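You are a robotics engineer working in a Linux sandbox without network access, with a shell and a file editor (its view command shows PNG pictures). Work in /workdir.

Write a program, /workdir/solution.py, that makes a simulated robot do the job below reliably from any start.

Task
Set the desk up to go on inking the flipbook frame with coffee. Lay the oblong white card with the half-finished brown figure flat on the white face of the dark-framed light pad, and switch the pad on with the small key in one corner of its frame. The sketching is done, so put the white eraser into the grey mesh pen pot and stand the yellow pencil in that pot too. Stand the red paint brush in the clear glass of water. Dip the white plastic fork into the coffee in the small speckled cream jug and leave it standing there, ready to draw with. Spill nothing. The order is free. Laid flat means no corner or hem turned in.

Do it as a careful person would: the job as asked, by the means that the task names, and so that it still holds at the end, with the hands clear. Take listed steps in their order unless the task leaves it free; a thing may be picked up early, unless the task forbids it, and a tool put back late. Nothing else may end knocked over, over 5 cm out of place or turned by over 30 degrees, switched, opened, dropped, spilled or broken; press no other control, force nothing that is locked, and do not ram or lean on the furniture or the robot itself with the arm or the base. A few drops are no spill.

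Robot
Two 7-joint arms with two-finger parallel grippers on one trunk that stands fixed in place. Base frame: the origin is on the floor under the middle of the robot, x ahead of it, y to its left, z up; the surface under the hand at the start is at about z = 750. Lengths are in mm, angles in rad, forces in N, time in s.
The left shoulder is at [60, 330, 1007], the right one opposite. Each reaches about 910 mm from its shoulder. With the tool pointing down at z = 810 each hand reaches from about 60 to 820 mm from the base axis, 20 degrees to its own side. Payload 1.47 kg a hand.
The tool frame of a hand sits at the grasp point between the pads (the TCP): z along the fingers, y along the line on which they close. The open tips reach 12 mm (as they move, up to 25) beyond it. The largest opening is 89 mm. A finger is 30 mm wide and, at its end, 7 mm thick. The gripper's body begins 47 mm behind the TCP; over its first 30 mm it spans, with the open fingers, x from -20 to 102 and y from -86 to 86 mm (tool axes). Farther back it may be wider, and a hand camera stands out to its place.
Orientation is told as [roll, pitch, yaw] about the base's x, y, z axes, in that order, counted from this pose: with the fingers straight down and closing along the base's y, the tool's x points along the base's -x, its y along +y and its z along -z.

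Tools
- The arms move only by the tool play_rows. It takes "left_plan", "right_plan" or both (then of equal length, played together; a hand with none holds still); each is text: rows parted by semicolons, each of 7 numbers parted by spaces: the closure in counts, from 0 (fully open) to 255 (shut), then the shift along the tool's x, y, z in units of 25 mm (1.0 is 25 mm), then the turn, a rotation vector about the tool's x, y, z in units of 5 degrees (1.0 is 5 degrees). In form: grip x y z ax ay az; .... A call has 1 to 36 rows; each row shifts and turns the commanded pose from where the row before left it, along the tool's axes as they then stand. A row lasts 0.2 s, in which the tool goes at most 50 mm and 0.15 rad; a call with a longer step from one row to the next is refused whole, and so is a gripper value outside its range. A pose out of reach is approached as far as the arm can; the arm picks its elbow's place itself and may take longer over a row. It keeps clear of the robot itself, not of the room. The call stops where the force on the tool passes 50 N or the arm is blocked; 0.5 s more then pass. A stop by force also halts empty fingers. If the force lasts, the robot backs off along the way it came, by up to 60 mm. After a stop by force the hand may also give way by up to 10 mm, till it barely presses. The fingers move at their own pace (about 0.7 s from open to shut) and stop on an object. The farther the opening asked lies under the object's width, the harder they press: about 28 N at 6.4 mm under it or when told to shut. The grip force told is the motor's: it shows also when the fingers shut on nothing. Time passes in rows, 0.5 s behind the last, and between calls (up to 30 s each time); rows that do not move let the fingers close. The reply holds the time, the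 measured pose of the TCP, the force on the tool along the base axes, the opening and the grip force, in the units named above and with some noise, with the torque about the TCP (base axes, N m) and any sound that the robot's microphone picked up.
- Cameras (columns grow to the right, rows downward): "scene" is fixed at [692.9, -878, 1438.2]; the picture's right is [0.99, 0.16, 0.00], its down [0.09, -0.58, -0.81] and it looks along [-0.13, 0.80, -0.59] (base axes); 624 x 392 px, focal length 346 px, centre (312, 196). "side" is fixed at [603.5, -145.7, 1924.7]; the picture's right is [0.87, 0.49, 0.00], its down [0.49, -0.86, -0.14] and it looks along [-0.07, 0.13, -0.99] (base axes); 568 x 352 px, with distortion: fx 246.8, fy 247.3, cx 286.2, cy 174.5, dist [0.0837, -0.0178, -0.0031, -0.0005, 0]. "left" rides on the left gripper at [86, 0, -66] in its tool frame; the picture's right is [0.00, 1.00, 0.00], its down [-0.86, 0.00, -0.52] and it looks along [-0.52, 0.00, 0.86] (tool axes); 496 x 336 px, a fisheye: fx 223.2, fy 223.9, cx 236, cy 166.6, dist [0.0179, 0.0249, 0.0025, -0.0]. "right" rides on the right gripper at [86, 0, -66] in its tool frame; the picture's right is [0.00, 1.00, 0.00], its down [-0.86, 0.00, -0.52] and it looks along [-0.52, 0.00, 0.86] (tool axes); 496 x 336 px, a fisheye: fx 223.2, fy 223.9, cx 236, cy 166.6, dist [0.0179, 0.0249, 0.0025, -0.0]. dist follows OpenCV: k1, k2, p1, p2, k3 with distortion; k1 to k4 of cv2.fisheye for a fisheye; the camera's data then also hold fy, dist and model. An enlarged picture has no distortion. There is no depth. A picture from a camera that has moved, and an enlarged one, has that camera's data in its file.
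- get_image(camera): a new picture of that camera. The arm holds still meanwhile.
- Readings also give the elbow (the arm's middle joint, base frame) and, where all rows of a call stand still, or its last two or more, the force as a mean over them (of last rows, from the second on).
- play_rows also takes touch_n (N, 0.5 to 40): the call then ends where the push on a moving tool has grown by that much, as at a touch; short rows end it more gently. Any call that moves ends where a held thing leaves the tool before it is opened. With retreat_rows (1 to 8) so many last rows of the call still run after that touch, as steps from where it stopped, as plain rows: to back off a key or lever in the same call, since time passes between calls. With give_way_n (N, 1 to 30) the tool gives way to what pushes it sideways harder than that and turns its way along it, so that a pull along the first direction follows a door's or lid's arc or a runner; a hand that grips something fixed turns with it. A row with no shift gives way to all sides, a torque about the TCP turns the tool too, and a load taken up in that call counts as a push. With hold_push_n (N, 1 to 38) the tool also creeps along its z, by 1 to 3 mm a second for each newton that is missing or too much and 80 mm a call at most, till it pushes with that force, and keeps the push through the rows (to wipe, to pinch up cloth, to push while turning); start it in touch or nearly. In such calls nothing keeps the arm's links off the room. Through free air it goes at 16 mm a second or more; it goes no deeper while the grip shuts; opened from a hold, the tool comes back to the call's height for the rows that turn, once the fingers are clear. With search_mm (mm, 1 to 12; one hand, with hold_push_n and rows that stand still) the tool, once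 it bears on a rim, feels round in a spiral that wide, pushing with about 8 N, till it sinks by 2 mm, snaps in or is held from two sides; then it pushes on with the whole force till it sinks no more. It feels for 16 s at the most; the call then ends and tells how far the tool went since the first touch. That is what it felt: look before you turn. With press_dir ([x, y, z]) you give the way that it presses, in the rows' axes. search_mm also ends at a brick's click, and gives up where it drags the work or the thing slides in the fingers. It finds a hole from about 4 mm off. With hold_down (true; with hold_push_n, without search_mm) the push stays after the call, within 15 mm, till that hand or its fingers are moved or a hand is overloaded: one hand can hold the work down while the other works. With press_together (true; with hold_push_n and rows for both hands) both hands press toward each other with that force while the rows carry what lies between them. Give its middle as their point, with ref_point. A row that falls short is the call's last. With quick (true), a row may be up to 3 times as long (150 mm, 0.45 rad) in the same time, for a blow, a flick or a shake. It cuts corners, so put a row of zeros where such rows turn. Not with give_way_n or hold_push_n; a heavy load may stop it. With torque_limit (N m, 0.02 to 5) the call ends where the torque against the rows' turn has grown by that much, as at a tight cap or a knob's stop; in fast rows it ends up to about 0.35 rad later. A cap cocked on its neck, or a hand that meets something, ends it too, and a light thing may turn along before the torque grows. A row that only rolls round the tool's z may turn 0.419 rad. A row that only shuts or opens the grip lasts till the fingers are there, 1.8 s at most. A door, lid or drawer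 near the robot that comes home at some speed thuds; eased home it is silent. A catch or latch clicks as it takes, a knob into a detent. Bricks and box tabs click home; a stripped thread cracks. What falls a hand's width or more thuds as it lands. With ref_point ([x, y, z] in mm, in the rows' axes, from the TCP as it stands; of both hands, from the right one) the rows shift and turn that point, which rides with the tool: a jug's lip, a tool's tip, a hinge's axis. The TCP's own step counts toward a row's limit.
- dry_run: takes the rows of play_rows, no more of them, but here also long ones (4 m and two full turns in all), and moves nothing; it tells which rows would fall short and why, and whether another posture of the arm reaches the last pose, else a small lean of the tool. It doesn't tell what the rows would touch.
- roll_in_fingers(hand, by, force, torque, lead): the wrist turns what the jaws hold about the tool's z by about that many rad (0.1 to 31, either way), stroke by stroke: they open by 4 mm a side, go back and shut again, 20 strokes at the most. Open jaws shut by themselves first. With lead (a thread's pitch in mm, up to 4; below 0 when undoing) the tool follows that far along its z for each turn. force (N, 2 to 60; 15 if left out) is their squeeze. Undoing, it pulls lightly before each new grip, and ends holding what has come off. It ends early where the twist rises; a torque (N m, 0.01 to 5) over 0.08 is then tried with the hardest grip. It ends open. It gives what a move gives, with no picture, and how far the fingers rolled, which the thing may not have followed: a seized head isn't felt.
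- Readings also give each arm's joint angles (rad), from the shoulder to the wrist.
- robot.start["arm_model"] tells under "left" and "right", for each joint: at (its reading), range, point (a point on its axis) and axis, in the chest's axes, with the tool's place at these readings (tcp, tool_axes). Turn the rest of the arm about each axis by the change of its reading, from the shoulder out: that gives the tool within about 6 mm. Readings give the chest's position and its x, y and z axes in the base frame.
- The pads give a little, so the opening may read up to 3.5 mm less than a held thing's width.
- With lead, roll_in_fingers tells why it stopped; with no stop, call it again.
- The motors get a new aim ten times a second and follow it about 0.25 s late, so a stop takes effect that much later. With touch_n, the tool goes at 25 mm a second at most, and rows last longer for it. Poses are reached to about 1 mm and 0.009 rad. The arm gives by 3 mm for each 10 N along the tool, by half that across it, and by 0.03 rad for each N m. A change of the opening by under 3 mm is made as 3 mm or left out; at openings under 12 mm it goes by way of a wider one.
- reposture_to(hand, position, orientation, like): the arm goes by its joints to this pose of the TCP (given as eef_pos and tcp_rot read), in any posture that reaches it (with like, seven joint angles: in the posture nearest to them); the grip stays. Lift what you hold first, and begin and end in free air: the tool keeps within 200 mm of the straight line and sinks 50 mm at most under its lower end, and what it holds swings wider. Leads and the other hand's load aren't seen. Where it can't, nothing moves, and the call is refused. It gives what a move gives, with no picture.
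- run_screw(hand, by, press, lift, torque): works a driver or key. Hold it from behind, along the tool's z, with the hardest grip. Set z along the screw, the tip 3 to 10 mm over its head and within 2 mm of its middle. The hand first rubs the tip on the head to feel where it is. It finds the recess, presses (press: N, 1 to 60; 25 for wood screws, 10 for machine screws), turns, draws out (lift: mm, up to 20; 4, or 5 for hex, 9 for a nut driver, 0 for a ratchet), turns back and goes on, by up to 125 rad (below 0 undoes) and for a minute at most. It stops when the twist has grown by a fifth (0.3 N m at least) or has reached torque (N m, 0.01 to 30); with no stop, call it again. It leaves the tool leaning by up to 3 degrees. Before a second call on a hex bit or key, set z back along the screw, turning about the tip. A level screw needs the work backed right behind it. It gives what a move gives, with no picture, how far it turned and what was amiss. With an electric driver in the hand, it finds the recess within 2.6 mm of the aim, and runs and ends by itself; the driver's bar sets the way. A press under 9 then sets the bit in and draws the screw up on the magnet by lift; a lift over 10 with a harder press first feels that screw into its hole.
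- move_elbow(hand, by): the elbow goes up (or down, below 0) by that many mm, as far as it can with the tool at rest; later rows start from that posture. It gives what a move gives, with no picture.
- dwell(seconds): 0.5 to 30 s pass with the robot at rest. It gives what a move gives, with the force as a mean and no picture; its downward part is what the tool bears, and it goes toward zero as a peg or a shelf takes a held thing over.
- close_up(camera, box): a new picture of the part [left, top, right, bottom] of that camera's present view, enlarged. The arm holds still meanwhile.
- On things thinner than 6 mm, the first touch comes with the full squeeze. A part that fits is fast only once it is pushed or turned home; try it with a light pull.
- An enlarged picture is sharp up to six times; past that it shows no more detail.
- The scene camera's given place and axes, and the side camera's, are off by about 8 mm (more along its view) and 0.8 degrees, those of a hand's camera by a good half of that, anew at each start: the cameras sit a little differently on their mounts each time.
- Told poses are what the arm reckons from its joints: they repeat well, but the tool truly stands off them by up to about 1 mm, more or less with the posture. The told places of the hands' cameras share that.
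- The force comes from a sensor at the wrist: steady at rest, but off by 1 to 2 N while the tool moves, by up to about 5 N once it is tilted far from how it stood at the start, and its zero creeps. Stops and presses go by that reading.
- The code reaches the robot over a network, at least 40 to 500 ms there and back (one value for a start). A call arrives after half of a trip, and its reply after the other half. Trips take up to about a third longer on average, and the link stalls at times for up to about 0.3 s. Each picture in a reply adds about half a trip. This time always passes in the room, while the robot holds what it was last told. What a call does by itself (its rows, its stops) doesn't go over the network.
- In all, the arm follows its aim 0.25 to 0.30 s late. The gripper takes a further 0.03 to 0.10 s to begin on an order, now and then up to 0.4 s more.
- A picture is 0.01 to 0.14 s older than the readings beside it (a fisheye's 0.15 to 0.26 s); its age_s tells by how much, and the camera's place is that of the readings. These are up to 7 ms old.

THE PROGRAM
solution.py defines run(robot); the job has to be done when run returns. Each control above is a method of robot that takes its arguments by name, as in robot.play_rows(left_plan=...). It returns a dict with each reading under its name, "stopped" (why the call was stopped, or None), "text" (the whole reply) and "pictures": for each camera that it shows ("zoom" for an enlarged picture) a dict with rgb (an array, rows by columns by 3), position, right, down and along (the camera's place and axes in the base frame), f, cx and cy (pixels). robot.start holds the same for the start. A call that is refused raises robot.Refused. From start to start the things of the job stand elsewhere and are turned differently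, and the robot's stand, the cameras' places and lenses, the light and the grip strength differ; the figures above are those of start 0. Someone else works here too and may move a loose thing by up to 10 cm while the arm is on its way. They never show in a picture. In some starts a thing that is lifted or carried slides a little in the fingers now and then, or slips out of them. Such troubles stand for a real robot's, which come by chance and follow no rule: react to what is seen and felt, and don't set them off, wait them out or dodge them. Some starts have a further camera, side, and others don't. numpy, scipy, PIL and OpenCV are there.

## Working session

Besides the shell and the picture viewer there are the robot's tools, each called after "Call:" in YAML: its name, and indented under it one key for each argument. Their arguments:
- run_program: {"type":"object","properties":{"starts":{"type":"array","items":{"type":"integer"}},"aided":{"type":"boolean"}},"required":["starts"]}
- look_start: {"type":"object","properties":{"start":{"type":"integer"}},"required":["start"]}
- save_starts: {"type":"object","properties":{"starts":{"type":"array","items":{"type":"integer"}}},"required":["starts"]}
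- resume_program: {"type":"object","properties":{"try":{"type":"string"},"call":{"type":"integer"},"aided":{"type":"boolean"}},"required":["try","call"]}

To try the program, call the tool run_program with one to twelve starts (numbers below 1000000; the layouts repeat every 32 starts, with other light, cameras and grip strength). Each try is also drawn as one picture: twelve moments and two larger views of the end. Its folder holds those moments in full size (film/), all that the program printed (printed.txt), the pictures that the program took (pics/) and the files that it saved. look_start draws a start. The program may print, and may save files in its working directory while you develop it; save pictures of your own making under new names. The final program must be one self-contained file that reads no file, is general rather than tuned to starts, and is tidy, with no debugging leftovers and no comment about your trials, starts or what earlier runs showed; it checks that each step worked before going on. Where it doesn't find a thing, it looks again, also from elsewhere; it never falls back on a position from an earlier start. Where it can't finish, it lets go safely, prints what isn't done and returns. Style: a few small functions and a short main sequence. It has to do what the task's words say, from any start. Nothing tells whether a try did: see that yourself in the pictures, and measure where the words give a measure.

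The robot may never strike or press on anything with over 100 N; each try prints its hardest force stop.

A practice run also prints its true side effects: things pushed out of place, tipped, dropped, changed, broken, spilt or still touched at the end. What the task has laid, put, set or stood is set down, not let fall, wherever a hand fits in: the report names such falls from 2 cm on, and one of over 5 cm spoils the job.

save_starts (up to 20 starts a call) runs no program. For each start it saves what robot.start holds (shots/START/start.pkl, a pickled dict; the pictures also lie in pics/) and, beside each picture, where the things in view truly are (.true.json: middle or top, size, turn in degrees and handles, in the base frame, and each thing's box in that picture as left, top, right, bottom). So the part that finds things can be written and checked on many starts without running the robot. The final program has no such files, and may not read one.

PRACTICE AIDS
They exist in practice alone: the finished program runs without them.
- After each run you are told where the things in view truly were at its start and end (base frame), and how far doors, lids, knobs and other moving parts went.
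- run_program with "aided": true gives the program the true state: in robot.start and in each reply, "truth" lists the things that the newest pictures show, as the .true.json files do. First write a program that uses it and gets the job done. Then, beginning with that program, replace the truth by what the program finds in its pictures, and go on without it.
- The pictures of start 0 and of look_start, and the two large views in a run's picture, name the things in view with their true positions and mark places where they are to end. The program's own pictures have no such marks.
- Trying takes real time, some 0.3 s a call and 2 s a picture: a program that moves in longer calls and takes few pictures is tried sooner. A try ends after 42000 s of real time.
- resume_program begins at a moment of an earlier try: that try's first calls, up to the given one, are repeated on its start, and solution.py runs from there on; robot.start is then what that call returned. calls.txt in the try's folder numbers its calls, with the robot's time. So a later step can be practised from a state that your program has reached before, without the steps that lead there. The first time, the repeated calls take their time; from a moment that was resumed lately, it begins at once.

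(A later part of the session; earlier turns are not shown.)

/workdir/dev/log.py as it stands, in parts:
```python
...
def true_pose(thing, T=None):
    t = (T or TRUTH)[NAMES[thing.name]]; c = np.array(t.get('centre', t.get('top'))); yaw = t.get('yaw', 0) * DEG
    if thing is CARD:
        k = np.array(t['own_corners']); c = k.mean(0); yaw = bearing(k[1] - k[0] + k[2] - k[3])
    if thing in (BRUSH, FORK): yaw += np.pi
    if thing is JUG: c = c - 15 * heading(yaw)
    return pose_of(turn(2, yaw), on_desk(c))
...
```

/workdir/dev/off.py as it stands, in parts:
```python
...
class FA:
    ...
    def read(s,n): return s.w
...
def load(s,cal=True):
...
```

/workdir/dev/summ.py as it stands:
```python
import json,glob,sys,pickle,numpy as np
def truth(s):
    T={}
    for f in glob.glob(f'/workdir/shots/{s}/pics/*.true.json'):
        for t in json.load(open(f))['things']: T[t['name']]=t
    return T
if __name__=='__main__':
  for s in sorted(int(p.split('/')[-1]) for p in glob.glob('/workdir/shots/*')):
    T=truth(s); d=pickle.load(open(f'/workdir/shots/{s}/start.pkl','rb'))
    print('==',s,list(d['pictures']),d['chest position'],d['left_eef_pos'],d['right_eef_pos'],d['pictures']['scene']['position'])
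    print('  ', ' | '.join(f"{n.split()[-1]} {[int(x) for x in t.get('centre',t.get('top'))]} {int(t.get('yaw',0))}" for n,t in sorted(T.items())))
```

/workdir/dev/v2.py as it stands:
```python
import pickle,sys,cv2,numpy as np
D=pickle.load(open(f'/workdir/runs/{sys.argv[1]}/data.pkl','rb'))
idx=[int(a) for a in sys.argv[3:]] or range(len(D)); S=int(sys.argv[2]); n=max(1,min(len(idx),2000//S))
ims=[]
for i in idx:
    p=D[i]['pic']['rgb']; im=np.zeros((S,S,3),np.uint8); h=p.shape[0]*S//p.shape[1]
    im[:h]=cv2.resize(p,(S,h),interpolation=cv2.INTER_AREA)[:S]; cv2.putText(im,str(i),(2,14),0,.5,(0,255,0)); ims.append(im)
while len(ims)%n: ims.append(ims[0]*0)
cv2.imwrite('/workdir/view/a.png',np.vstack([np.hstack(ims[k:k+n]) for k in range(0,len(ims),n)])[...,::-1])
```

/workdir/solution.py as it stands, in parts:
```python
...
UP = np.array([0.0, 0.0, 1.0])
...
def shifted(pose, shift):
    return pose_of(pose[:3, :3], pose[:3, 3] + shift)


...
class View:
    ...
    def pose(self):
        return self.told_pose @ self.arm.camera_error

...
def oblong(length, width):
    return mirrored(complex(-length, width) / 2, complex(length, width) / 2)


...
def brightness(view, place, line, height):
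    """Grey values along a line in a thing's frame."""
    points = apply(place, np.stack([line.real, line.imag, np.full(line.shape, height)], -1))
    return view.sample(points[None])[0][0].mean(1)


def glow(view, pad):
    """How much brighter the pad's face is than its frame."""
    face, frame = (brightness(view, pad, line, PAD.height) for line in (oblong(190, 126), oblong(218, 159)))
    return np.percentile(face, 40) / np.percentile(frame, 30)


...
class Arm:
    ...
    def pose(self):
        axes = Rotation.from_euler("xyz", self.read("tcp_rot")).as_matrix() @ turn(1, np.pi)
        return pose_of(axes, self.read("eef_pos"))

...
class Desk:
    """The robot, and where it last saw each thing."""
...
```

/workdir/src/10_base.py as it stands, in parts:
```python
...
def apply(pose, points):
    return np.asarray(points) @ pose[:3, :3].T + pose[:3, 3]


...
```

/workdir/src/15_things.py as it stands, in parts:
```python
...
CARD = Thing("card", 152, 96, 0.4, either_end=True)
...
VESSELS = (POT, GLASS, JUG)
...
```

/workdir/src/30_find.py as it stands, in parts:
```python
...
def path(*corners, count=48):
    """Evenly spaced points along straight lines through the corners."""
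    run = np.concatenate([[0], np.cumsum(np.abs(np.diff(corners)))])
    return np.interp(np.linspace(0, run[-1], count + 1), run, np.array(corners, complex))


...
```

Call:
run_program:
  starts: [3,7,13,14,15,16]

```text
start 3: the program ran to its end; ended at 731 s after 476 calls; force stops 0; side effects: none; picture: runs/014_start3/film.png
truly, at the start (base frame, mm): half-inked card middle [660.0, -20.0, 750.0], its own corners [[612.0, 56.0, 750.0], [612.0, -96.0, 750.0], [708.0, -96.0, 750.0], [708.0, 56.0, 750.0]], 100% lying open; light pad face top [725.0, 220.0, 759.0], turned -90.0 degrees; eraser middle [422.0, -148.0, 755.0], turned 39.0 degrees; pen pot middle [622.0, 418.0, 799.0], turned -137.0 degrees; pencil middle [568.0, 197.0, 754.0], turned -74.0 degrees; paint brush middle [709.0, -427.0, 753.0], turned 29.0 degrees; rinsing glass middle [462.0, -259.0, 796.0], turned 134.0 degrees; stained plastic fork middle [408.0, 9.0, 756.0], turned 104.0 degrees; small coffee jug middle [886.0, -351.0, 790.0], turned 61.0 degrees
truly, at the end (base frame, mm): half-inked card middle [727.0, 220.0, 759.0], its own corners [[678.0, 296.0, 759.0], [679.0, 143.0, 759.0], [775.0, 144.0, 759.0], [774.0, 297.0, 759.0]], 100% lying open; light pad face top [725.0, 220.0, 759.0], turned -90.0 degrees; light pad power key middle [803.0, 117.0, 759.0], slid to -0.0 (shut 0.0, open 2.0); eraser middle [630.0, 423.0, 759.0], turned 65.0 degrees; pen pot middle [623.0, 416.0, 799.0], turned -137.0 degrees; pencil middle [617.0, 433.0, 828.0], turned -88.0 degrees; paint brush middle [477.0, -237.0, 834.0], turned 60.0 degrees; rinsing glass middle [462.0, -259.0, 796.0], turned 134.0 degrees; stained plastic fork middle [896.0, -356.0, 822.0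], turned 28.0 degrees; small coffee jug middle [886.0, -351.0, 790.0], turned 61.0 degrees
truly, parts that move: lens flap turns from 0 (shut) to 150 (open) degrees: 0 at the start, 0 to 0 on the way, 0 at the end; shutter button slides from 0 (shut) to 3 (open) mm: -0 at the start, -0 to -0 on the way, -0 at the end; camera power dial turns from 0 (shut) to 60 (open) degrees: 0 at the start, 0 to 0 on the way, 0 at the end; camera carriage slides from -160 (shut) to 40 (open) mm: -0.1 at the start, -0.1 to -0.1 on the way, -0.1 at the end; light pad power key slides from 0 (shut) to 2 (open) mm: -0 at the start, -0 to 1.1 on the way, -0 at the end; dial turns from 0 (shut) to 355 (open) degrees: 0 at the start, 0 to 0 on the way, 0 at the end; desk fan vanes turns from 0 (shut) to 180 (open) degrees: 0 at the start, 0 to 0 on the way, 0 at the end; green clip tab turns from 0 (shut) to 32 (open) degrees: -0 at the start, -0 to -0 on the way, -0 at the end

start 7: the program ran to its end; ended at 563 s after 309 calls; force stops 0; side effects: none; picture: runs/014_start7/film.png
truly, at the start (base frame, mm): half-inked card middle [660.0, -20.0, 750.0], its own corners [[612.0, 56.0, 750.0], [612.0, -96.0, 750.0], [708.0, -96.0, 750.0], [708.0, 56.0, 750.0]], 100% lying open; light pad face top [725.0, 220.0, 759.0], turned -90.0 degrees; eraser middle [561.0, -152.0, 755.0], turned 58.0 degrees; pen pot middle [466.0, 322.0, 799.0], turned 20.0 degrees; pencil middle [379.0, -125.0, 754.0], turned -129.0 degrees; paint brush middle [830.0, -317.0, 753.0], turned -166.0 degrees; rinsing glass middle [554.0, -507.0, 796.0], turned -94.0 degrees; stained plastic fork middle [550.0, -349.0, 756.0], turned 174.0 degrees; small coffee jug middle [792.0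, -107.0, 790.0], turned 172.0 degrees
truly, at the end (base frame, mm): half-inked card middle [726.0, 218.0, 759.0], its own corners [[674.0, 292.0, 759.0], [681.0, 140.0, 759.0], [777.0, 144.0, 759.0], [770.0, 297.0, 759.0]], 100% lying open; light pad face top [725.0, 220.0, 759.0], turned -90.0 degrees; light pad power key middle [803.0, 117.0, 759.0], slid to -0.0 (shut 0.0, open 2.0); eraser middle [467.0, 328.0, 759.0], turned 39.0 degrees; pen pot middle [466.0, 321.0, 799.0], turned 19.0 degrees; pencil middle [477.0, 335.0, 828.0], turned -118.0 degrees; paint brush middle [552.0, -534.0, 834.0], turned -88.0 degrees; rinsing glass middle [554.0, -507.0, 796.0], turned -94.0 degrees; stained plastic fork middle [827.0, -115.0, 821.0], turned -22.0 degrees; small coffee jug middle [792.0, -107.0, 790.0], turned 172.0 degrees
truly, parts that move: light pad power key slides from 0 (shut) to 2 (open) mm: -0 at the start, -0 to 1.1 on the way, -0 at the end; lens flap turns from 0 (shut) to 150 (open) degrees: 0 at the start, 0 to 0 on the way, 0 at the end; camera carriage slides from -160 (shut) to 40 (open) mm: -0.1 at the start, -0.1 to -0.1 on the way, -0.1 at the end; key lamp switch turns from -8 (shut) to 8 (open) degrees: 8 at the start, 8 to 8 on the way, 8 at the end; green clip tab turns from 0 (shut) to 32 (open) degrees: -0 at the start, -0 to -0 on the way, -0 at the end; desk fan speed dial turns from 0 (shut) to 120 (open) degrees: 0 at the start, 0 to 0 on the way, 0 at the end; desk fan vanes turns from 0 (shut) to 180 (open) degrees: 0 at the start, 0 to 0 on the way, 0 at the end; dial turns from 0 (shut) to 355 (open) degrees: 0 at the start, 0 to 0 on the way, 0 at the end

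start 13: the program ran to its end; ended at 608 s after 376 calls; force stops 0; side effects: none; picture: runs/014_start13/film.png
truly, at the start (base frame, mm): half-inked card middle [610.0, -20.0, 750.0], its own corners [[562.0, 56.0, 750.0], [562.0, -96.0, 750.0], [658.0, -96.0, 750.0], [658.0, 56.0, 750.0]], 100% lying open; light pad face top [675.0, 220.0, 759.0], turned -90.0 degrees; eraser middle [512.0, -121.0, 755.0], turned -37.0 degrees; pen pot middle [541.0, 42.0, 799.0], turned -101.0 degrees; pencil middle [363.0, 50.0, 754.0], turned 101.0 degrees; paint brush middle [680.0, -465.0, 753.0], turned 119.0 degrees; rinsing glass middle [361.0, -202.0, 796.0], turned 106.0 degrees; stained plastic fork middle [735.0, -24.0, 756.0], turned 67.0 degrees; small coffee jug middle [606.0, -285.0, 790.0], turned 34.0 degrees
truly, at the end (base frame, mm): half-inked card middle [674.0, 221.0, 760.0], its own corners [[626.0, 297.0, 760.0], [626.0, 145.0, 759.0], [722.0, 144.0, 759.0], [722.0, 297.0, 762.0]], 100% lying open; light pad face top [675.0, 220.0, 759.0], turned -90.0 degrees; light pad power key middle [753.0, 117.0, 759.0], slid to -0.0 (shut 0.0, open 2.0); eraser middle [305.0, 154.0, 759.0], turned 137.0 degrees; pen pot middle [313.0, 149.0, 799.0], turned 67.0 degrees; pencil middle [334.0, 146.0, 828.0], turned -54.0 degrees; paint brush middle [367.0, -176.0, 834.0], turned 87.0 degrees; rinsing glass middle [361.0, -202.0, 796.0], turned 106.0 degrees; stained plastic fork middle [594.0, -274.0, 822.0], turned 91.0 degrees; small coffee jug middle [606.0, -285.0, 790.0], turned 34.0 degrees
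truly, parts that move: light pad power key slides from 0 (shut) to 2 (open) mm: -0 at the start, -0 to 1.1 on the way, -0 at the end; lens flap turns from 0 (shut) to 150 (open) degrees: 0 at the start, 0 to 0 on the way, 0 at the end; camera power dial turns from 0 (shut) to 60 (open) degrees: 0 at the start, 0 to 0 on the way, 0 at the end; camera carriage slides from -160 (shut) to 40 (open) mm: -0.1 at the start, -0.1 to -0.1 on the way, -0.1 at the end; key lamp switch turns from -8 (shut) to 8 (open) degrees: 8 at the start, 8 to 8 on the way, 8 at the end; green clip tab turns from 0 (shut) to 32 (open) degrees: -0 at the start, -0 to -0 on the way, -0 at the end; desk fan speed dial turns from 0 (shut) to 120 (open) degrees: 0 at the start, 0 to 0 on the way, 0 at the end; desk fan vanes turns from 0 (shut) to 180 (open) degrees: 0 at the start, 0 to 0 on the way, 0 at the end

start 14: the program ran to its end; ended at 526 s after 284 calls; force stops 0; side effects: none; picture: runs/014_start14/film.png
truly, at the start (base frame, mm): half-inked card middle [510.0, 30.0, 750.0], its own corners [[462.0, 106.0, 750.0], [462.0, -46.0, 750.0], [558.0, -46.0, 750.0], [558.0, 106.0, 750.0]], 100% lying open; light pad face top [575.0, 270.0, 759.0], turned -90.0 degrees; eraser middle [258.0, 4.0, 755.0], turned 27.0 degrees; pen pot middle [358.0, 343.0, 799.0], turned -150.0 degrees; pencil middle [372.0, 116.0, 754.0], turned 33.0 degrees; paint brush middle [780.0, -333.0, 753.0], turned -126.0 degrees; rinsing glass middle [447.0, -454.0, 796.0], turned 6.0 degrees; stained plastic fork middle [583.0, -59.0, 756.0], turned 131.0 degrees; small coffee jug middle [598.0, -252.0, 790.0], turned -6.0 degrees; light pad middle [575.0, 270.0, 754.0],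 turned -90.0 degrees
truly, at the end (base frame, mm): half-inked card middle [198.0, 105.0, 750.0], its own corners [[151.0, 181.0, 750.0], [150.0, 29.0, 750.0], [246.0, 28.0, 750.0], [247.0, 181.0, 750.0]], 100% lying open; light pad face top [575.0, 270.0, 759.0], turned -90.0 degrees; light pad power key middle [653.0, 167.0, 759.0], slid to -0.0 (shut 0.0, open 2.0); eraser middle [366.0, 346.0, 771.0], turned 35.0 degrees; pen pot middle [358.0, 340.0, 799.0], turned -149.0 degrees; pencil middle [365.0, 352.0, 825.0], turned 60.0 degrees; paint brush middle [469.0, -468.0, 834.0], turned -30.0 degrees; rinsing glass middle [447.0, -454.0, 796.0], turned 6.0 degrees; stained plastic fork middle [574.0, -234.0, 822.0], turned 121.0 degrees; small coffee jug middle [598.0, -252.0, 790.0], turned -6.0 degrees; lens flap middle [717.0, 550.0, 1081.0], turned to 0.0 degrees (shut 0.0, open 150.0); shutter button middle [722.0, 522.0, 1159.0], slid to -0.0 (shut 0.0, open 3.0); camera power dial middle [722.0, 578.0, 1165.0], turned to 0.0 degrees (shut 0.0, open 60.0); camera carriage middle [758.0, 549.0, 1131.0], slid to -0.1 (shut -160.0, open 40.0); paper napkin middle [520.0, -600.0, 750.0], its own corners [[443.0, -550.0, 750.0], [470.0, -677.0, 750.0], [597.0, -650.0, 751.0], [570.0, -523.0, 751.0]], 100% lying open
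truly, parts that move: light pad power key slides from 0 (shut) to 2 (open) mm: -0 at the start, -0 to 0.8 on the way, -0 at the end; lens flap turns from 0 (shut) to 150 (open) degrees: 0 at the start, 0 to 0 on the way, 0 at the end; shutter button slides from 0 (shut) to 3 (open) mm: -0 at the start, -0 to -0 on the way, -0 at the end; camera carriage slides from -160 (shut) to 40 (open) mm: -0.1 at the start, -0.1 to -0.1 on the way, -0.1 at the end; camera power dial turns from 0 (shut) to 60 (open) degrees: 0 at the start, 0 to 0 on the way, 0 at the end; key lamp switch turns from -8 (shut) to 8 (open) degrees: 8 at the start, 8 to 8 on the way, 8 at the end; green clip tab turns from 0 (shut) to 32 (open) degrees: -0 at the start, -0 to -0 on the way, -0 at the end; desk fan speed dial turns from 0 (shut) to 120 (open) degrees: 0 at the start, 0 to 0 on the way, 0 at the end
Not done: laying the card on the pad (no arm can get there).

start 15: the program ran to its end; ended at 692 s after 357 calls; force stops 0; side effects: none; picture: runs/014_start15/film.png
truly, at the start (base frame, mm): half-inked card middle [610.0, -20.0, 750.0], its own corners [[562.0, 56.0, 750.0], [562.0, -97.0, 750.0], [659.0, -97.0, 750.0], [659.0, 56.0, 750.0]], 100% lying open; light pad face top [675.0, 220.0, 759.0], turned -90.0 degrees; eraser middle [373.0, 104.0, 755.0], turned 66.0 degrees; pen pot middle [476.0, 271.0, 799.0], turned 57.0 degrees; pencil middle [541.0, -23.0, 754.0], turned 44.0 degrees; paint brush middle [805.0, -332.0, 753.0], turned 101.0 degrees; rinsing glass middle [355.0, -311.0, 796.0], turned -10.0 degrees; stained plastic fork middle [352.0, -132.0, 756.0], turned 49.0 degrees; small coffee jug middle [585.0, -350.0, 790.0], turned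 -123.0 degrees
truly, at the end (base frame, mm): half-inked card middle [674.0, 220.0, 759.0], its own corners [[622.0, 293.0, 759.0], [631.0, 141.0, 759.0], [727.0, 146.0, 759.0], [718.0, 299.0, 759.0]], 100% lying open; light pad face top [675.0, 220.0, 759.0], turned -90.0 degrees; light pad power key middle [753.0, 117.0, 759.0], slid to -0.0 (shut 0.0, open 2.0); eraser middle [472.0, 261.0, 759.0], turned 70.0 degrees; pen pot middle [475.0, 271.0, 799.0], turned 57.0 degrees; pencil middle [472.0, 254.0, 828.0], turned 89.0 degrees; paint brush middle [353.0, -285.0, 834.0], turned 89.0 degrees; rinsing glass middle [355.0, -311.0, 796.0], turned -10.0 degrees; stained plastic fork middle [604.0, -320.0, 820.0], turned 60.0 degrees; small coffee jug middle [585.0, -350.0, 790.0], turned -123.0 degrees
truly, parts that move: lens flap turns from 0 (shut) to 150 (open) degrees: 0 at the start, 0 to 0 on the way, 0 at the end; shutter button slides from 0 (shut) to 3 (open) mm: -0 at the start, -0 to -0 on the way, -0 at the end; camera power dial turns from 0 (shut) to 60 (open) degrees: 0 at the start, 0 to 0 on the way, 0 at the end; camera carriage slides from -160 (shut) to 40 (open) mm: -0.1 at the start, -0.1 to -0.1 on the way, -0.1 at the end; light pad power key slides from 0 (shut) to 2 (open) mm: -0 at the start, -0 to 0.9 on the way, -0 at the end; key lamp switch turns from -8 (shut) to 8 (open) degrees: 8 at the start, 8 to 8 on the way, 8 at the end; green clip tab turns from 0 (shut) to 32 (open) degrees: -0 at the start, -0 to -0 on the way, -0 at the end; dial turns from 0 (shut) to 355 (open) degrees: 0 at the start, 0 to 0 on the way, 0 at the end

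start 16: the program ran to its end; ended at 443 s after 276 calls; force stops 0; side effects: none; picture: runs/014_start16/film.png
truly, at the start (base frame, mm): half-inked card middle [710.0, -20.0, 750.0], its own corners [[662.0, 56.0, 750.0], [662.0, -96.0, 750.0], [758.0, -96.0, 750.0], [758.0, 56.0, 750.0]], 100% lying open; light pad face top [775.0, 220.0, 759.0], turned -90.0 degrees; eraser middle [491.0, -176.0, 755.0], turned 1.0 degrees; pen pot middle [457.0, 300.0, 799.0], turned -50.0 degrees; pencil middle [614.0, -59.0, 754.0], turned 84.0 degrees; paint brush middle [635.0, -180.0, 753.0], turned 162.0 degrees; rinsing glass middle [578.0, -539.0, 796.0], turned -74.0 degrees; stained plastic fork middle [622.0, -251.0, 756.0], turned -174.0 degrees; small coffee jug middle [809.0, -114.0, 790.0], turned 65.0 degrees
truly, at the end (base frame, mm): half-inked card middle [775.0, 220.0, 759.0], its own corners [[722.0, 293.0, 759.0], [731.0, 141.0, 759.0], [827.0, 146.0, 759.0], [819.0, 298.0, 759.0]], 100% lying open; light pad face top [775.0, 220.0, 759.0], turned -90.0 degrees; light pad power key middle [853.0, 117.0, 759.0], slid to -0.0 (shut 0.0, open 2.0); eraser middle [448.0, 301.0, 759.0], turned 1.0 degrees; pen pot middle [457.0, 301.0, 799.0], turned -49.0 degrees; pencil middle [451.0, 316.0, 825.0], turned 87.0 degrees; paint brush middle [579.0, -513.0, 835.0], turned 89.0 degrees; rinsing glass middle [578.0, -539.0, 796.0], turned -74.0 degrees; stained plastic fork middle [813.0, -111.0, 822.0], turned 59.0 degrees; small coffee jug middle [809.0, -114.0, 790.0], turned 65.0 degrees
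truly, parts that move: lens flap turns from 0 (shut) to 150 (open) degrees: 0 at the start, 0 to 0 on the way, 0 at the end; shutter button slides from 0 (shut) to 3 (open) mm: -0 at the start, -0 to -0 on the way, -0 at the end; camera power dial turns from 0 (shut) to 60 (open) degrees: 0 at the start, 0 to 0 on the way, 0 at the end; camera carriage slides from -160 (shut) to 40 (open) mm: -0.1 at the start, -0.1 to -0.1 on the way, -0.1 at the end; light pad power key slides from 0 (shut) to 2 (open) mm: -0 at the start, -0 to 1 on the way, -0 at the end; key lamp switch turns from -8 (shut) to 8 (open) degrees: 8 at the start, 8 to 8 on the way, 8 at the end; green clip tab turns from 0 (shut) to 32 (open) degrees: -0 at the start, -0 to -0 on the way, -0 at the end
```

```bash
cd /workdir; for s in 3 7 13 14 15 16; do echo == $s; grep -E "FAILED|HEARD|edge|cpu|short" runs/014_start$s/notes.txt | cut -c1-150 | awk '!(substr($0,index($0,"]")) in a){print; a[substr($0,index($0,"]"))]=1}' | head -14; done; echo; grep -E "find pen pot|card|CARD" runs/014_start13/notes.txt | cut -c1-120
```

```text
== 3
[114s c66 #19] edge 332.0 pad-395 331.0 [array([3. , 7.3, 3.5]), array([ 3.5, -0.2, -6.6])]
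[171s c95 #22] FAILED move the left hand fell short of its aim
[480s c309 #66] FAILED is_home the glass was not found
[731s c476 #98] cpu 72.86 wall 940.13
== 7
[87s c39 #10] edge 332.0 pad-395 331.0 [array([0.8, 0.2, 4.5]), array([ 2.6, -7.3,  2.1])]
[309s c162 #28] FAILED stow the glass is no longer where it was
[562s c309 #53] cpu 61.67 wall 820.14
== 13
[77s c37 #10] edge 280.0 pad-395 279.0 [array([4.8, 4. , 1.6]), array([ 1.9, -0.5,  8.5])]
[234s c138 #26] FAILED stow the pencil is no longer where it was
[447s c277 #43] FAILED call it found no way there; nothing moved
[608s c375 #63] cpu 66.41 wall 854.32
== 14
[84s c39 #10] edge 180.0 pad-395 179.4 [array([1.5, 7.1, 3.3]), array([ 0.1,  2.5, -3.1])]
[426s c238 #40] FAILED travel the left arm has no free way
[426s c238 #40] FAILED approach no arm can get there
[526s c284 #54] cpu 97.91 wall 772.15
== 15
[93s c37 #10] edge 282.0 pad-395 281.0 [array([-2.6, -4.4, -0.6]), array([ 2. ,  0.9, -1.8])]
[465s c234 #38] HEARD heard: thud, thud
[465s c234 #38] FAILED move stopped in row 18 (left hand): the held thing left the tool; the commanded pose is now the measured one
[490s c250 #42] FAILED stow the pencil is no longer where it was
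[692s c357 #61] cpu 62.74 wall 918.21
== 16
[78s c39 #10] edge 380.0 pad-395 376.6 [array([0.3, 2.7, 8.5]), array([ 4.9,  3.1, 13.6])]
[443s c276 #49] cpu 59.76 wall 650.09

[30s c26 #7] find card take_stock 0.44 [611.6 -18.6  89.8] 
[30s c26 #7] find pen pot take_stock 0.55 [539.6  43.6   4. ] 
[66s c30 #8] find pen pot locate 0.7 [539.6  41.2   4. ] 
[107s c54 #13] find pen pot locate 0.7 [539.2  41.6   1.9] 
[139s c77 #16] find pen pot confirm 0.53 [540.2  44.  175.8] 
[160s c87 #17] find pen pot locate 0.63 [538.2  41.6   4.7] 
[220s c127 #24] find pen pot locate 0.63 [538.6  41.6   2.9] 
[247s c145 #27] find pen pot locate 0.64 [538.2  41.6   4. ] 
[281s c170 #30] find pen pot confirm 0.01 [536.2  48.  177.9] 
[292s c175 #31] find pen pot confirm 0.45 [540.2  41.2  -1.6] 
[306s c184 #32] find pen pot locate 0.43 [538.2  40.6  -3.6] 
[417s c263 #42] find card locate 0.77 [611.8 -18.8 -90.2] 
[417s c263 #42] card_on_pad  -215.76
[417s c263 #42] card_on_pad  -215.76
[424s c267 #42] PLAN ('slide_card', None) right tilt 15.0 pen 1.52 [ 0.5  1.  -0.2  0.9  0.2  1.5  0.3]
[425s c269 #43] find card confirm 0.77 [610.2 -19.6  89.9] 
[429s c271 #43]   move slide_card touch [ 0.5 -1.1  5.4] F [-0.3 -0.2  0.5] w 60.8
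[454s c281 #44] find card locate 0.71 [297.2  31.  -92.2] 
[454s c281 #44] card_on_pad  -359.38
[454s c281 #44] card_on_pad  -359.38
[466s c287 #44] PLAN ('carry_card', None) right tilt 51.0 pen 0.85 [ 2.4  0.1 -0.9  2.5 -1.1  0.9  0.9]
[468s c289 #45] find card confirm 0.55 [299.   28.8 -92.7] 
[472s c291 #45]   move carry_card  [ 0.  -0.1 -0.1] F [-1.   1.7 -0.9] w 48.9
[474s c292 #45]   move carry_card  [ 0.4 -0.3 -0.7] F [-0.8  2.  -1.1] w 1.6
[500s c304 #46] find card locate 0.88 [674.  221.2 -89.8] 
[500s c304 #46] card_on_pad  19.51
[547s c330 #50] find pen pot locate 0.01 [656.2  -9.4   1.9] 
[579s c356 #58] find pen pot locate 0.33 [313.  148.6  -1. ] 
[586s c360 #59] find pen pot locate 0.41 [313.  151.   -1.6] 
[594s c366 #61] find pen pot locate 0.44 [313.4 150.6  -0.9] 
[606s c374 #63] find card locate 0.88 [673.2 221.4 -90.1] 
[606s c374 #63] card_on_pad  19.09
```

```bash
cd /workdir; python dev/v2.py 014_start13 400 8 42 43 44 46; grep -E "glass" runs/014_start3/notes.txt | cut -c1-100 | head -30; grep -B4 -A3 "fell short" runs/014_start3/notes.txt | cut -c1-150; grep -B4 "glass is no longer" runs/014_start7/notes.txt | cut -c1-150;  grep -B3 -A4 "pencil is no longer" runs/014_start1[35]/notes.txt | cut -c27-150
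```

```text
[32s c26 #7] find glass take_stock 0.14 [ 462.4 -258.8  178.7] 
[74s c34 #9] find glass locate 0.08 [ 462.6 -257.8  179.1] 
[106s c60 #17] find glass locate 0.15 [ 461.4 -257.   179.9] 
[111s c63 #18] find glass locate 0.16 [ 463.4 -259.2    3. ] 
[278s c158 #31] find glass locate 0.02 [ 401.6 -323.6    1.5] 
[310s c184 #39] find glass locate 0.14 [ 462.  -257.6  175.4] 
[316s c187 #40] find glass locate 0.31 [ 463.6 -259.4    5.7] 
[351s c214 #43] find glass locate 0.17 [ 463.2 -258.8   -4.9] 
[379s c236 #46] find glass confirm 0.15 [ 460.2 -256.2    0. ] 
[389s c241 #47] find glass confirm 0.08 [ 462.8 -259.2  180. ] 
[399s c248 #48] find glass locate 0.05 [ 459.8 -184.2   -4.1] 
[433s c274 #56] find glass locate 0.11 [ 462.  -258.   177.8] 
[438s c277 #57] find glass locate 0.04 [ 459.6 -184.4   -2.5] 
[472s c303 #65] find glass locate 0.05 [ 911.6  344.  -178.1] 
[480s c309 #66] find glass locate 0.05 [849.2 304.4  -4.5] 
[480s c309 #66] FAILED is_home the glass was not found
[669s c429 #86] find glass locate 0.06 [852.2 306.6   3.2] 
[700s c456 #94] find glass locate 0.13 [ 461.6 -257.6  174.8] 
[706s c459 #95] find glass locate 0.22 [ 462.6 -257.6  178.8] 
[159s c90 #22] glow  4.08
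[163s c92 #22] PLAN ('press_key', None) left tilt 15.0 pen 0.52 [ 0.2  1.1  0.1  0.7  0.   1.  -1.8]
[164s c93 #22]   move press_key  [-0.2 -0.1 -0.2] F [0.2 0.  0.2] w 0.0
[171s c95 #22] play_rows heard: click
[171s c95 #22] FAILED move the left hand fell short of its aim
[176s c96 #22] FAILED move the left hand fell short of its aim
[182s c100 #23] find light pad locate 0.7 [724.6 219.6  90. ] 
[182s c100 #23] glow  4.37
[186s c102 #23] PLAN ('press_key', None) left tilt 15.0 pen 0.52 [ 0.2  1.1  0.1  0.8 -0.   1.  -1.8]
[291s c155 #27]   move stand_in  [-0.6  0.3  1.2] F [-0.3  0.5  0.3] w 5.2
[294s c156 #27]   move stand_in touch [-0.7  0.3  4.3] F [-0.4  0.   0.8] w 5.2
[296s c158 #28] find glass confirm 0.07 [ 557.4 -506.    -0.3] 
[306s c160 #28]   move put_down  [ 1.4 -1.1  0.8] F [-0.3 -1.   1.4] w 5.2
[309s c162 #28] FAILED stow the glass is no longer where it was
-[223s c130 #25] find pencil locate 0.89 [359.   68.4 101.4] 
-[233s c136 #25] PLAN ('carry_home', 'pencil') right tilt 42.0 pen 1.14 [ 1.3  0.9 -0.1  1.1 -0.3  1.7  2.6]
-[234s c138 #26] find pencil confirm 0.98 [362.4  52.4 -78.9] 
:[234s c138 #26] FAILED stow the pencil is no longer where it was
-[238s c139 #26]   move let_go  [-0.1 -0.5  0.4] F [ 0.  -1.  -1.4] w 88.9
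-[247s c145 #27] find pen pot locate 0.64 [538.2  41.6   4. ] 
-[247s c145 #27] is_home pencil False
-[250s c148 #28] find pencil locate 0.99 [361.4  52.  -78.9] 

-[479s c244 #41] find pencil locate 0.98 [565.7 241.2 -98.1] 
-[488s c248 #41] PLAN ('carry_home', 'pencil') left tilt 55.0 pen 0.37 [ 0.8  0.7 -0.2  1.7 -0.7  1.4  2.4]
-[490s c250 #42] find pencil confirm 0.88 [570.7 258.2  82.4] 
:[490s c250 #42] FAILED stow the pencil is no longer where it was
-[495s c251 #42]   move let_go  [-0.5 -0.4 -0.2] F [-0.1 -0.1 -0.3] w 88.8
-[500s c254 #43] find pen pot locate 0.65 [472.  271.6  -0.4] 
-[500s c254 #43] is_home pencil False
-[504s c257 #44] find pencil locate 0.98 [566.1 242.  -97.8] 
```

View /workdir/view/a.png

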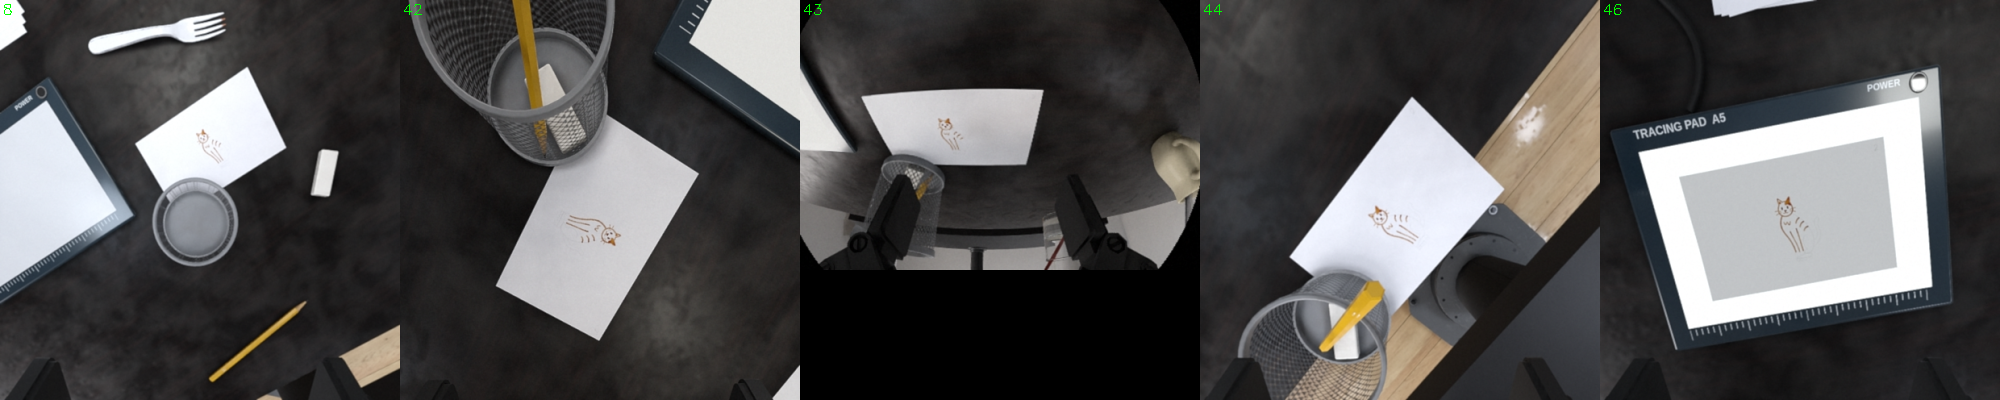

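```bash
cd /workdir; python dev/v2.py 014_start3 330 9 31 48 22 23 24; sed -n '/c90 /,/c110 /p' runs/014_start3/notes.txt | cut -c1-150 | head -20; sed -n 90,108p runs/014_start3/calls.txt | tr '\n' ';'; grep -h -A2 "PLAN ('press_key" runs/014_start*/notes.txt | grep -v PLAN | cut -c1-100;  grep -h "press_key touch" runs/014_start*/notes.txt; python - <<'E'
exec(open('/workdir/dev/off.py').read())
sys.path.insert(0,'/workdir/dev')
from summ import truth
for s in range(20):
    T=truth(s);c=true_pose(CARD,T)
    for v in VESSELS:
        p=apply(np.linalg.inv(c),true_pose(v,T)[:3,3]); g=np.linalg.norm(np.maximum(np.abs(p[:2])-[76,48],0))-v.width/2
        if g<30: print(s,v.name,p,round(g))
E
```

```text
[159s c90 #22] find light pad locate 0.72 [725.2 219.2 -90. ] 
[159s c90 #22] glow  4.08
[163s c92 #22] PLAN ('press_key', None) left tilt 15.0 pen 0.52 [ 0.2  1.1  0.1  0.7  0.   1.  -1.8]
[164s c93 #22]   move press_key  [-0.2 -0.1 -0.2] F [0.2 0.  0.2] w 0.0
[171s c95 #22] play_rows heard: click
[171s c95 #22] FAILED move the left hand fell short of its aim
[176s c96 #22] FAILED move the left hand fell short of its aim
[182s c100 #23] find light pad locate 0.7 [724.6 219.6  90. ] 
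[182s c100 #23] glow  4.37
[186s c102 #23] PLAN ('press_key', None) left tilt 15.0 pen 0.52 [ 0.2  1.1  0.1  0.8 -0.   1.  -1.8]
[187s c103 #23]   move press_key  [-0.3  0.2  1.1] F [0.1 0.1 0. ] w 0.0
[193s c105 #23] play_rows heard: click
[193s c105 #23]   move press_key touch [ 0.  -0.5  6.4] F [-0.1  0.1  1.8] w 0.0
[200s c110 #24] find light pad locate 0.73 [725. 219.  90.] 
90 158.8 s close_up;91 162.9 s reposture_to;92 163.0 s dry_run;93 164.4 s play_rows;94 166.0 s play_rows;95 170.8 s play_rows;96 176.3 s play_rows;97 179.2 s reposture_to;98 180.6 s play_rows;99 181.7 s dwell;100 181.8 s close_up;101 185.9 s reposture_to;102 186.0 s dry_run;103 187.4 s play_rows;104 189.1 s play_rows;105 192.8 s play_rows;106 194.5 s play_rows;107 197.4 s reposture_to;108 199.0 s play_rows;[90s c44 #11]   move press_key  [-0.2 -0.1 -0.3] F [ 0.1 -0.3 -0.1] w 0.0
[95s c46 #11] play_rows heard: click
--
[510s c310 #47]   move press_key  [-0.3  0.1 -0.3] F [ 0.2  0.  -0.2] w 0.0
[514s c312 #47] play_rows heard: click
--
[529s c320 #48]   move press_key  [ 0.  -0.5  0. ] F [ 0.2  0.1 -0.4] w 0.0
[534s c322 #48] play_rows heard: click
--
[98s c46 #11]   move press_key  [0.  0.1 0.1] F [-0.2 -0.1 -0.1] w 0.0
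[103s c48 #11] play_rows heard: click
--
[109s c44 #11]   move press_key  [-0.4 -0.4 -0.4] F [ 0.2  0.1 -0.2] w 0.0
[114s c46 #11] play_rows heard: click
--
[94s c48 #11]   move press_key  [0.  0.2 0.4] F [-0.1  0.   0.3] w 0.0
[99s c50 #11] play_rows heard: click
--
[127s c73 #20]   move press_key  [0.2 0.8 0.4] F [-0.1  0.   0.2] w 0.0
[132s c75 #20] play_rows heard: click
--
[146s c83 #21]   move press_key  [0.  0.2 0. ] F [-0.1 -0.1  0.2] w 0.0
[151s c85 #21] play_rows heard: click
--
[164s c93 #22]   move press_key  [-0.2 -0.1 -0.2] F [0.2 0.  0.2] w 0.0
[171s c95 #22] play_rows heard: click
--
[187s c103 #23]   move press_key  [-0.3  0.2  1.1] F [0.1 0.1 0. ] w 0.0
[193s c105 #23] play_rows heard: click
--
[206s c113 #24]   move press_key  [-0.2  0.  -1. ] F [0.2 0.1 0.1] w 0.0
[211s c115 #24] play_rows heard: click
--
[106s c48 #11]   move press_key  [0.  0.  0.1] F [ 0.  -0.4  0.2] w 0.0
[111s c50 #11] play_rows heard: click
[95s c46 #11]   move press_key touch [0.1 0.5 6.3] F [ 0.  -0.5  1. ] w 0.0
[514s c312 #47]   move press_key touch [-0.1  0.1  6.2] F [-0.6  0.3  0.9] w 0.0
[103s c48 #11]   move press_key touch [ 0.6 -0.4  6.2] F [-0.8 -0.2  1.4] w 0.0
[114s c46 #11]   move press_key touch [ 0.2 -0.1  7.6] F [-0.3  0.2  1.2] w 0.0
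[99s c50 #11]   move press_key touch [0.4 0.1 6.5] F [-0.3  0.   1.4] w 0.0
[193s c105 #23]   move press_key touch [ 0.  -0.5  6.4] F [-0.1  0.1  1.8] w 0.0
[111s c50 #11]   move press_key touch [-0.5  0.   5.8] F [-1.  0.  2.] w 0.0
4 jug [-21.3  98.1   0. ] 20
13 pen pot [-62. -69.   0.] -19
16 jug [107.6  92.7   0. ] 25
18 jug [  7.6 101.1   0. ] 23
```

View /workdir/view/a.png

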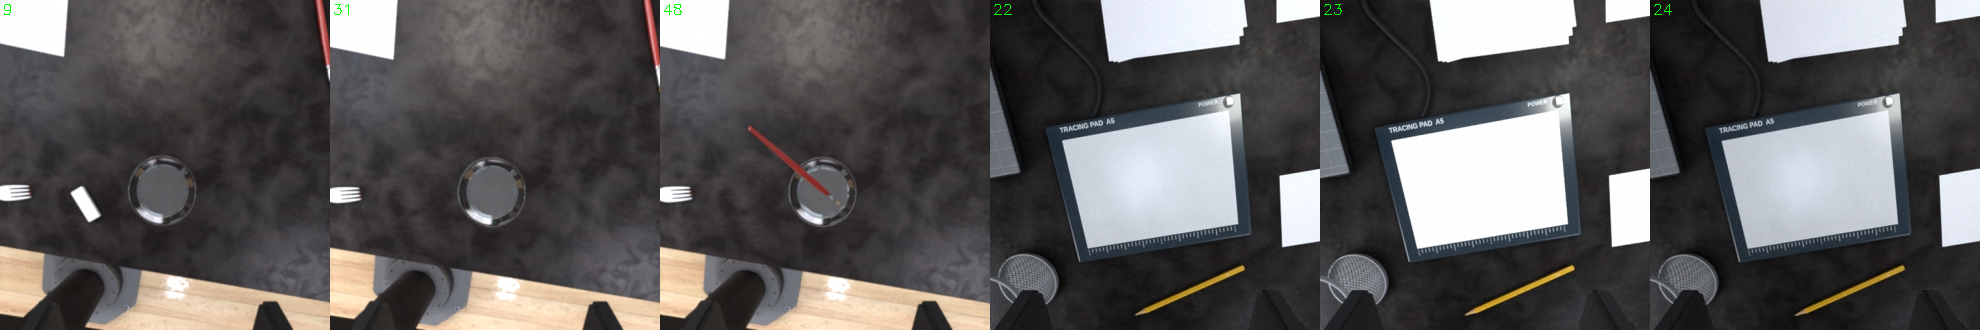

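```bash
cd /workdir; python - <<'E'
exec(open('/workdir/dev/off.py').read())
for r in sorted(glob.glob('/workdir/runs/014*')):
    D,A=load(r.split('/')[-1]);o=[]
    for i,d in enumerate(D[:-1]):
        if d['tag'][1]==('locate','light pad') and d['tag'][0][0]=='look_at':
            p=D[i+1]['places']['light pad'];f,fr=(brightness(d['view'],p,l,9) for l in (oblong(190,126),oblong(218,159)));o.append(f'{i}:{np.percentile(f,40):.0f}/{np.percentile(fr,30):.0f}={glow(d["view"],p):.1f}')
    print(r[-7:],*o)
E
cp solution.py /tmp/sol.py; cat >> solution.py <<'E'
def run(robot):
    desk=Desk(robot);arm=desk.arms[0];print(arm.pose[:3,3],arm.joints*10)
    rows=arm.rows([shifted(arm.aim,-13.8*UP)],1)
    r=robot.play_rows(left_plan=';'.join(rows),touch_n=8);print(r['text'][:900])
E
```

```text
start13 11:191/46=4.1 12:253/45=5.6 47:255/55=4.6 48:201/49=4.1 49:253/48=5.2
start14 11:191/45=4.2 12:244/43=5.7 45:242/43=5.7
start15 11:204/50=4.1 12:246/44=5.7 56:247/47=5.2
start16 11:187/43=4.3 12:239/42=5.7 44:245/43=5.6
_start3 20:202/48=4.2 21:254/51=5.0 22:211/52=4.1 23:254/58=4.4 24:201/48=4.2 25:254/49=5.2 84:254/49=5.1
_start7 11:187/45=4.2 12:240/42=5.7 48:227/41=5.5
```

Call:
resume_program:
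  try: "014_start3"
  call: 94

```text
start 3: the program ran to its end; ended at 170 s after 1 calls; force stops 0; side effects: light pad is still touched; picture: runs/015_start3/film.png
truly, at the start (base frame, mm): half-inked card middle [660.0, -20.0, 750.0], its own corners [[612.0, 56.0, 750.0], [612.0, -96.0, 750.0], [708.0, -96.0, 750.0], [708.0, 56.0, 750.0]], 100% lying open; light pad face top [725.0, 220.0, 759.0], turned -90.0 degrees; eraser middle [422.0, -148.0, 755.0], turned 39.0 degrees; pen pot middle [622.0, 418.0, 799.0], turned -137.0 degrees; pencil middle [568.0, 197.0, 754.0], turned -74.0 degrees; paint brush middle [709.0, -427.0, 753.0], turned 29.0 degrees; rinsing glass middle [462.0, -259.0, 796.0], turned 134.0 degrees; stained plastic fork middle [408.0, 9.0, 756.0], turned 104.0 degrees; small coffee jug middle [886.0, -351.0, 790.0], turned 61.0 degrees
truly, at the end (base frame, mm): half-inked card middle [660.0, -20.0, 750.0], its own corners [[612.0, 56.0, 750.0], [612.0, -96.0, 750.0], [708.0, -96.0, 750.0], [708.0, 56.0, 750.0]], 100% lying open; light pad face top [725.0, 220.0, 759.0], turned -90.0 degrees; eraser middle [422.0, -148.0, 755.0], turned 39.0 degrees; pen pot middle [622.0, 418.0, 799.0], turned -137.0 degrees; pencil middle [568.0, 197.0, 754.0], turned -74.0 degrees; paint brush middle [709.0, -427.0, 753.0], turned 29.0 degrees; rinsing glass middle [462.0, -259.0, 796.0], turned 134.0 degrees; stained plastic fork middle [408.0, 9.0, 756.0], turned 104.0 degrees; small coffee jug middle [886.0, -351.0, 790.0], turned 61.0 degrees; light pad middle [725.0, 220.0, 754.0], turned -90.0 degrees; blank card middle [915.0, 170.0, 750.0], its own corners [[871.0, 248.0, 750.0], [863.0, 96.0, 750.0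], [959.0, 91.0, 750.0], [967.0, 243.0, 750.0]], 100% lying open; blank card middle [918.0, 168.0, 751.0], its own corners [[869.0, 244.0, 751.0], [870.0, 91.0, 751.0], [967.0, 92.0, 751.0], [966.0, 244.0, 751.0]], 100% lying open; blank card middle [921.0, 166.0, 751.0], its own corners [[868.0, 238.0, 751.0], [878.0, 86.0, 751.0], [974.0, 93.0, 751.0], [964.0, 245.0, 751.0]], 100% lying open; pencil sketch card middle [922.0, -25.0, 750.0], its own corners [[876.0, 53.0, 750.0], [871.0, -100.0, 750.0], [967.0, -103.0, 750.0], [973.0, 49.0, 750.0]], 100% lying open; green clip tab middle [1032.0, 139.0, 762.0], turned to -0.0 degrees (shut 0.0, open 32.0); pencil sketch card middle [1035.0, -15.0, 750.0], its own corners [[985.0, 60.0, 750.0], [989.0, -93.0, 750.0], [1085.0, -90.0, 750.0], [1081.0, 62.0, 750.0]], 100% lying open
truly, parts that move: lens flap turns from 0 (shut) to 150 (open) degrees: 0 at the start, 0 to 0 on the way, 0 at the end; shutter button slides from 0 (shut) to 3 (open) mm: -0 at the start, -0 to -0 on the way, -0 at the end; camera power dial turns from 0 (shut) to 60 (open) degrees: 0 at the start, 0 to 0 on the way, 0 at the end; camera carriage slides from -160 (shut) to 40 (open) mm: -0.1 at the start, -0.1 to -0.1 on the way, -0.1 at the end; desk fan vanes turns from 0 (shut) to 180 (open) degrees: 0 at the start, 0 to 0 on the way, 0 at the end; green clip tab turns from 0 (shut) to 32 (open) degrees: -0 at the start, -0 to -0 on the way, -0 at the end
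[800.9 118.2 791.1] [  2.3  11.7   0.8   8.1  -0.    9.2 -18.4]
clock: 169.6
left_eef_pos: [800.2, 118.5, 783.4]
left_tcp_rot: [-0.258, 0.0, 1.049]
left_wrist_force: [0.5, 0.0, 1.8]
left_torque: [0.01, 0.03, -0.02]
left_grip_width: 88.8
left_gripper_force: 0.0
left_joint angles: [0.227, 1.178, 0.08, 0.81, -0.007, 0.906, -1.84]
left_elbow: [341.8, 261.0, 1071.0]
right_eef_pos: [353.6, -530.6, 1124.3]
right_tcp_rot: [0.0, 0.241, 2.55]
right_wrist_force: [0.0, 0.6, 0.5]
right_torque: [-0.08, 0.0, 0.0]
right_grip_width: 88.8
right_gripper_force: 0.1
right_joint angles: [-0.6, -0.597, 0.0, 2.199, 0.002, 1.3, -0.01]
right_elbow: [-40.1, -261.1, 1278.9]
left joints allow a turn about the tool's z of: [1.396, -5.061]
chest position: [0.1, -0.1, 1007.0]
chest axes: [[1.0, 0.0, 0.0], [0.0, 1.0, 0.0], [0.0, 0.0, 1.0]]
stopped in row 14 (left hand): the force on the tool changed by as much as was asked; the commanded pose now lies on the row's line, as far along
```

```bash
cd /workdir; cat > solution.py <<'E'
def run(robot):
    print([l for l in robot.start['text'].split('\n') if not l.startswith(('right','chest'))])
    raise SystemExit
E
```

```text
(no output)
```

Call:
resume_program:
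  try: "014_start3"
  call: 95

```text
start 3: the program ran to its end; ended at 171 s after 0 calls; force stops 0; side effects: light pad is still touched; pad key is still touched; picture: runs/016_start3/film.png
truly, at the start (base frame, mm): half-inked card middle [660.0, -20.0, 750.0], its own corners [[612.0, 56.0, 750.0], [612.0, -96.0, 750.0], [708.0, -96.0, 750.0], [708.0, 56.0, 750.0]], 100% lying open; light pad face top [725.0, 220.0, 759.0], turned -90.0 degrees; eraser middle [422.0, -148.0, 755.0], turned 39.0 degrees; pen pot middle [622.0, 418.0, 799.0], turned -137.0 degrees; pencil middle [568.0, 197.0, 754.0], turned -74.0 degrees; paint brush middle [709.0, -427.0, 753.0], turned 29.0 degrees; rinsing glass middle [462.0, -259.0, 796.0], turned 134.0 degrees; stained plastic fork middle [408.0, 9.0, 756.0], turned 104.0 degrees; small coffee jug middle [886.0, -351.0, 790.0], turned 61.0 degrees
truly, at the end (base frame, mm): half-inked card middle [660.0, -20.0, 750.0], its own corners [[612.0, 56.0, 750.0], [612.0, -96.0, 750.0], [708.0, -96.0, 750.0], [708.0, 56.0, 750.0]], 100% lying open; light pad face top [725.0, 220.0, 759.0], turned -90.0 degrees; light pad power key middle [803.0, 117.0, 757.0], slid to 1.1 (shut 0.0, open 2.0); eraser middle [422.0, -148.0, 755.0], turned 39.0 degrees; pen pot middle [622.0, 418.0, 799.0], turned -137.0 degrees; pencil middle [568.0, 197.0, 754.0], turned -74.0 degrees; paint brush middle [709.0, -427.0, 753.0], turned 29.0 degrees; rinsing glass middle [462.0, -259.0, 796.0], turned 134.0 degrees; stained plastic fork middle [408.0, 9.0, 756.0], turned 104.0 degrees; small coffee jug middle [886.0, -351.0, 790.0], turned 61.0 degrees; blank card middle [915.0, 170.0, 750.0], its own corners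 [[871.0, 248.0, 750.0], [863.0, 96.0, 750.0], [959.0, 91.0, 750.0], [967.0, 243.0, 750.0]], 100% lying open; blank card middle [918.0, 168.0, 751.0], its own corners [[869.0, 244.0, 751.0], [870.0, 91.0, 751.0], [967.0, 92.0, 751.0], [966.0, 244.0, 751.0]], 100% lying open; light pad middle [725.0, 220.0, 754.0], turned -90.0 degrees; blank card middle [921.0, 166.0, 751.0], its own corners [[868.0, 238.0, 751.0], [878.0, 86.0, 751.0], [974.0, 93.0, 751.0], [964.0, 245.0, 751.0]], 100% lying open; pencil sketch card middle [922.0, -25.0, 750.0], its own corners [[876.0, 53.0, 750.0], [871.0, -100.0, 750.0], [967.0, -103.0, 750.0], [973.0, 49.0, 750.0]], 100% lying open; green clip tab middle [1032.0, 139.0, 762.0], turned to -0.0 degrees (shut 0.0, open 32.0)
truly, parts that move: light pad power key slides from 0 (shut) to 2 (open) mm: -0 at the start, -0 to 1.1 on the way, 1.1 at the end; green clip tab turns from 0 (shut) to 32 (open) degrees: -0 at the start, -0 to -0 on the way, -0 at the end
['clock: 170.8', 'left_eef_pos: [802.4, 117.7, 783.4]', 'left_tcp_rot: [-0.267, 0.0, 1.049]', 'left_wrist_force: [-8.1, 2.7, 14.2]', 'left_torque: [0.04, 0.14, -0.02]', 'left_grip_width: 0.0', 'left_gripper_force: 22.9', 'left_joint angles: [0.227, 1.187, 0.082, 0.798, -0.007, 0.901, -1.841]', 'left_elbow: [342.8, 260.2, 1067.9]', "left joints allow a turn about the tool's z of: [1.396, -5.061]", 'heard: click']
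```

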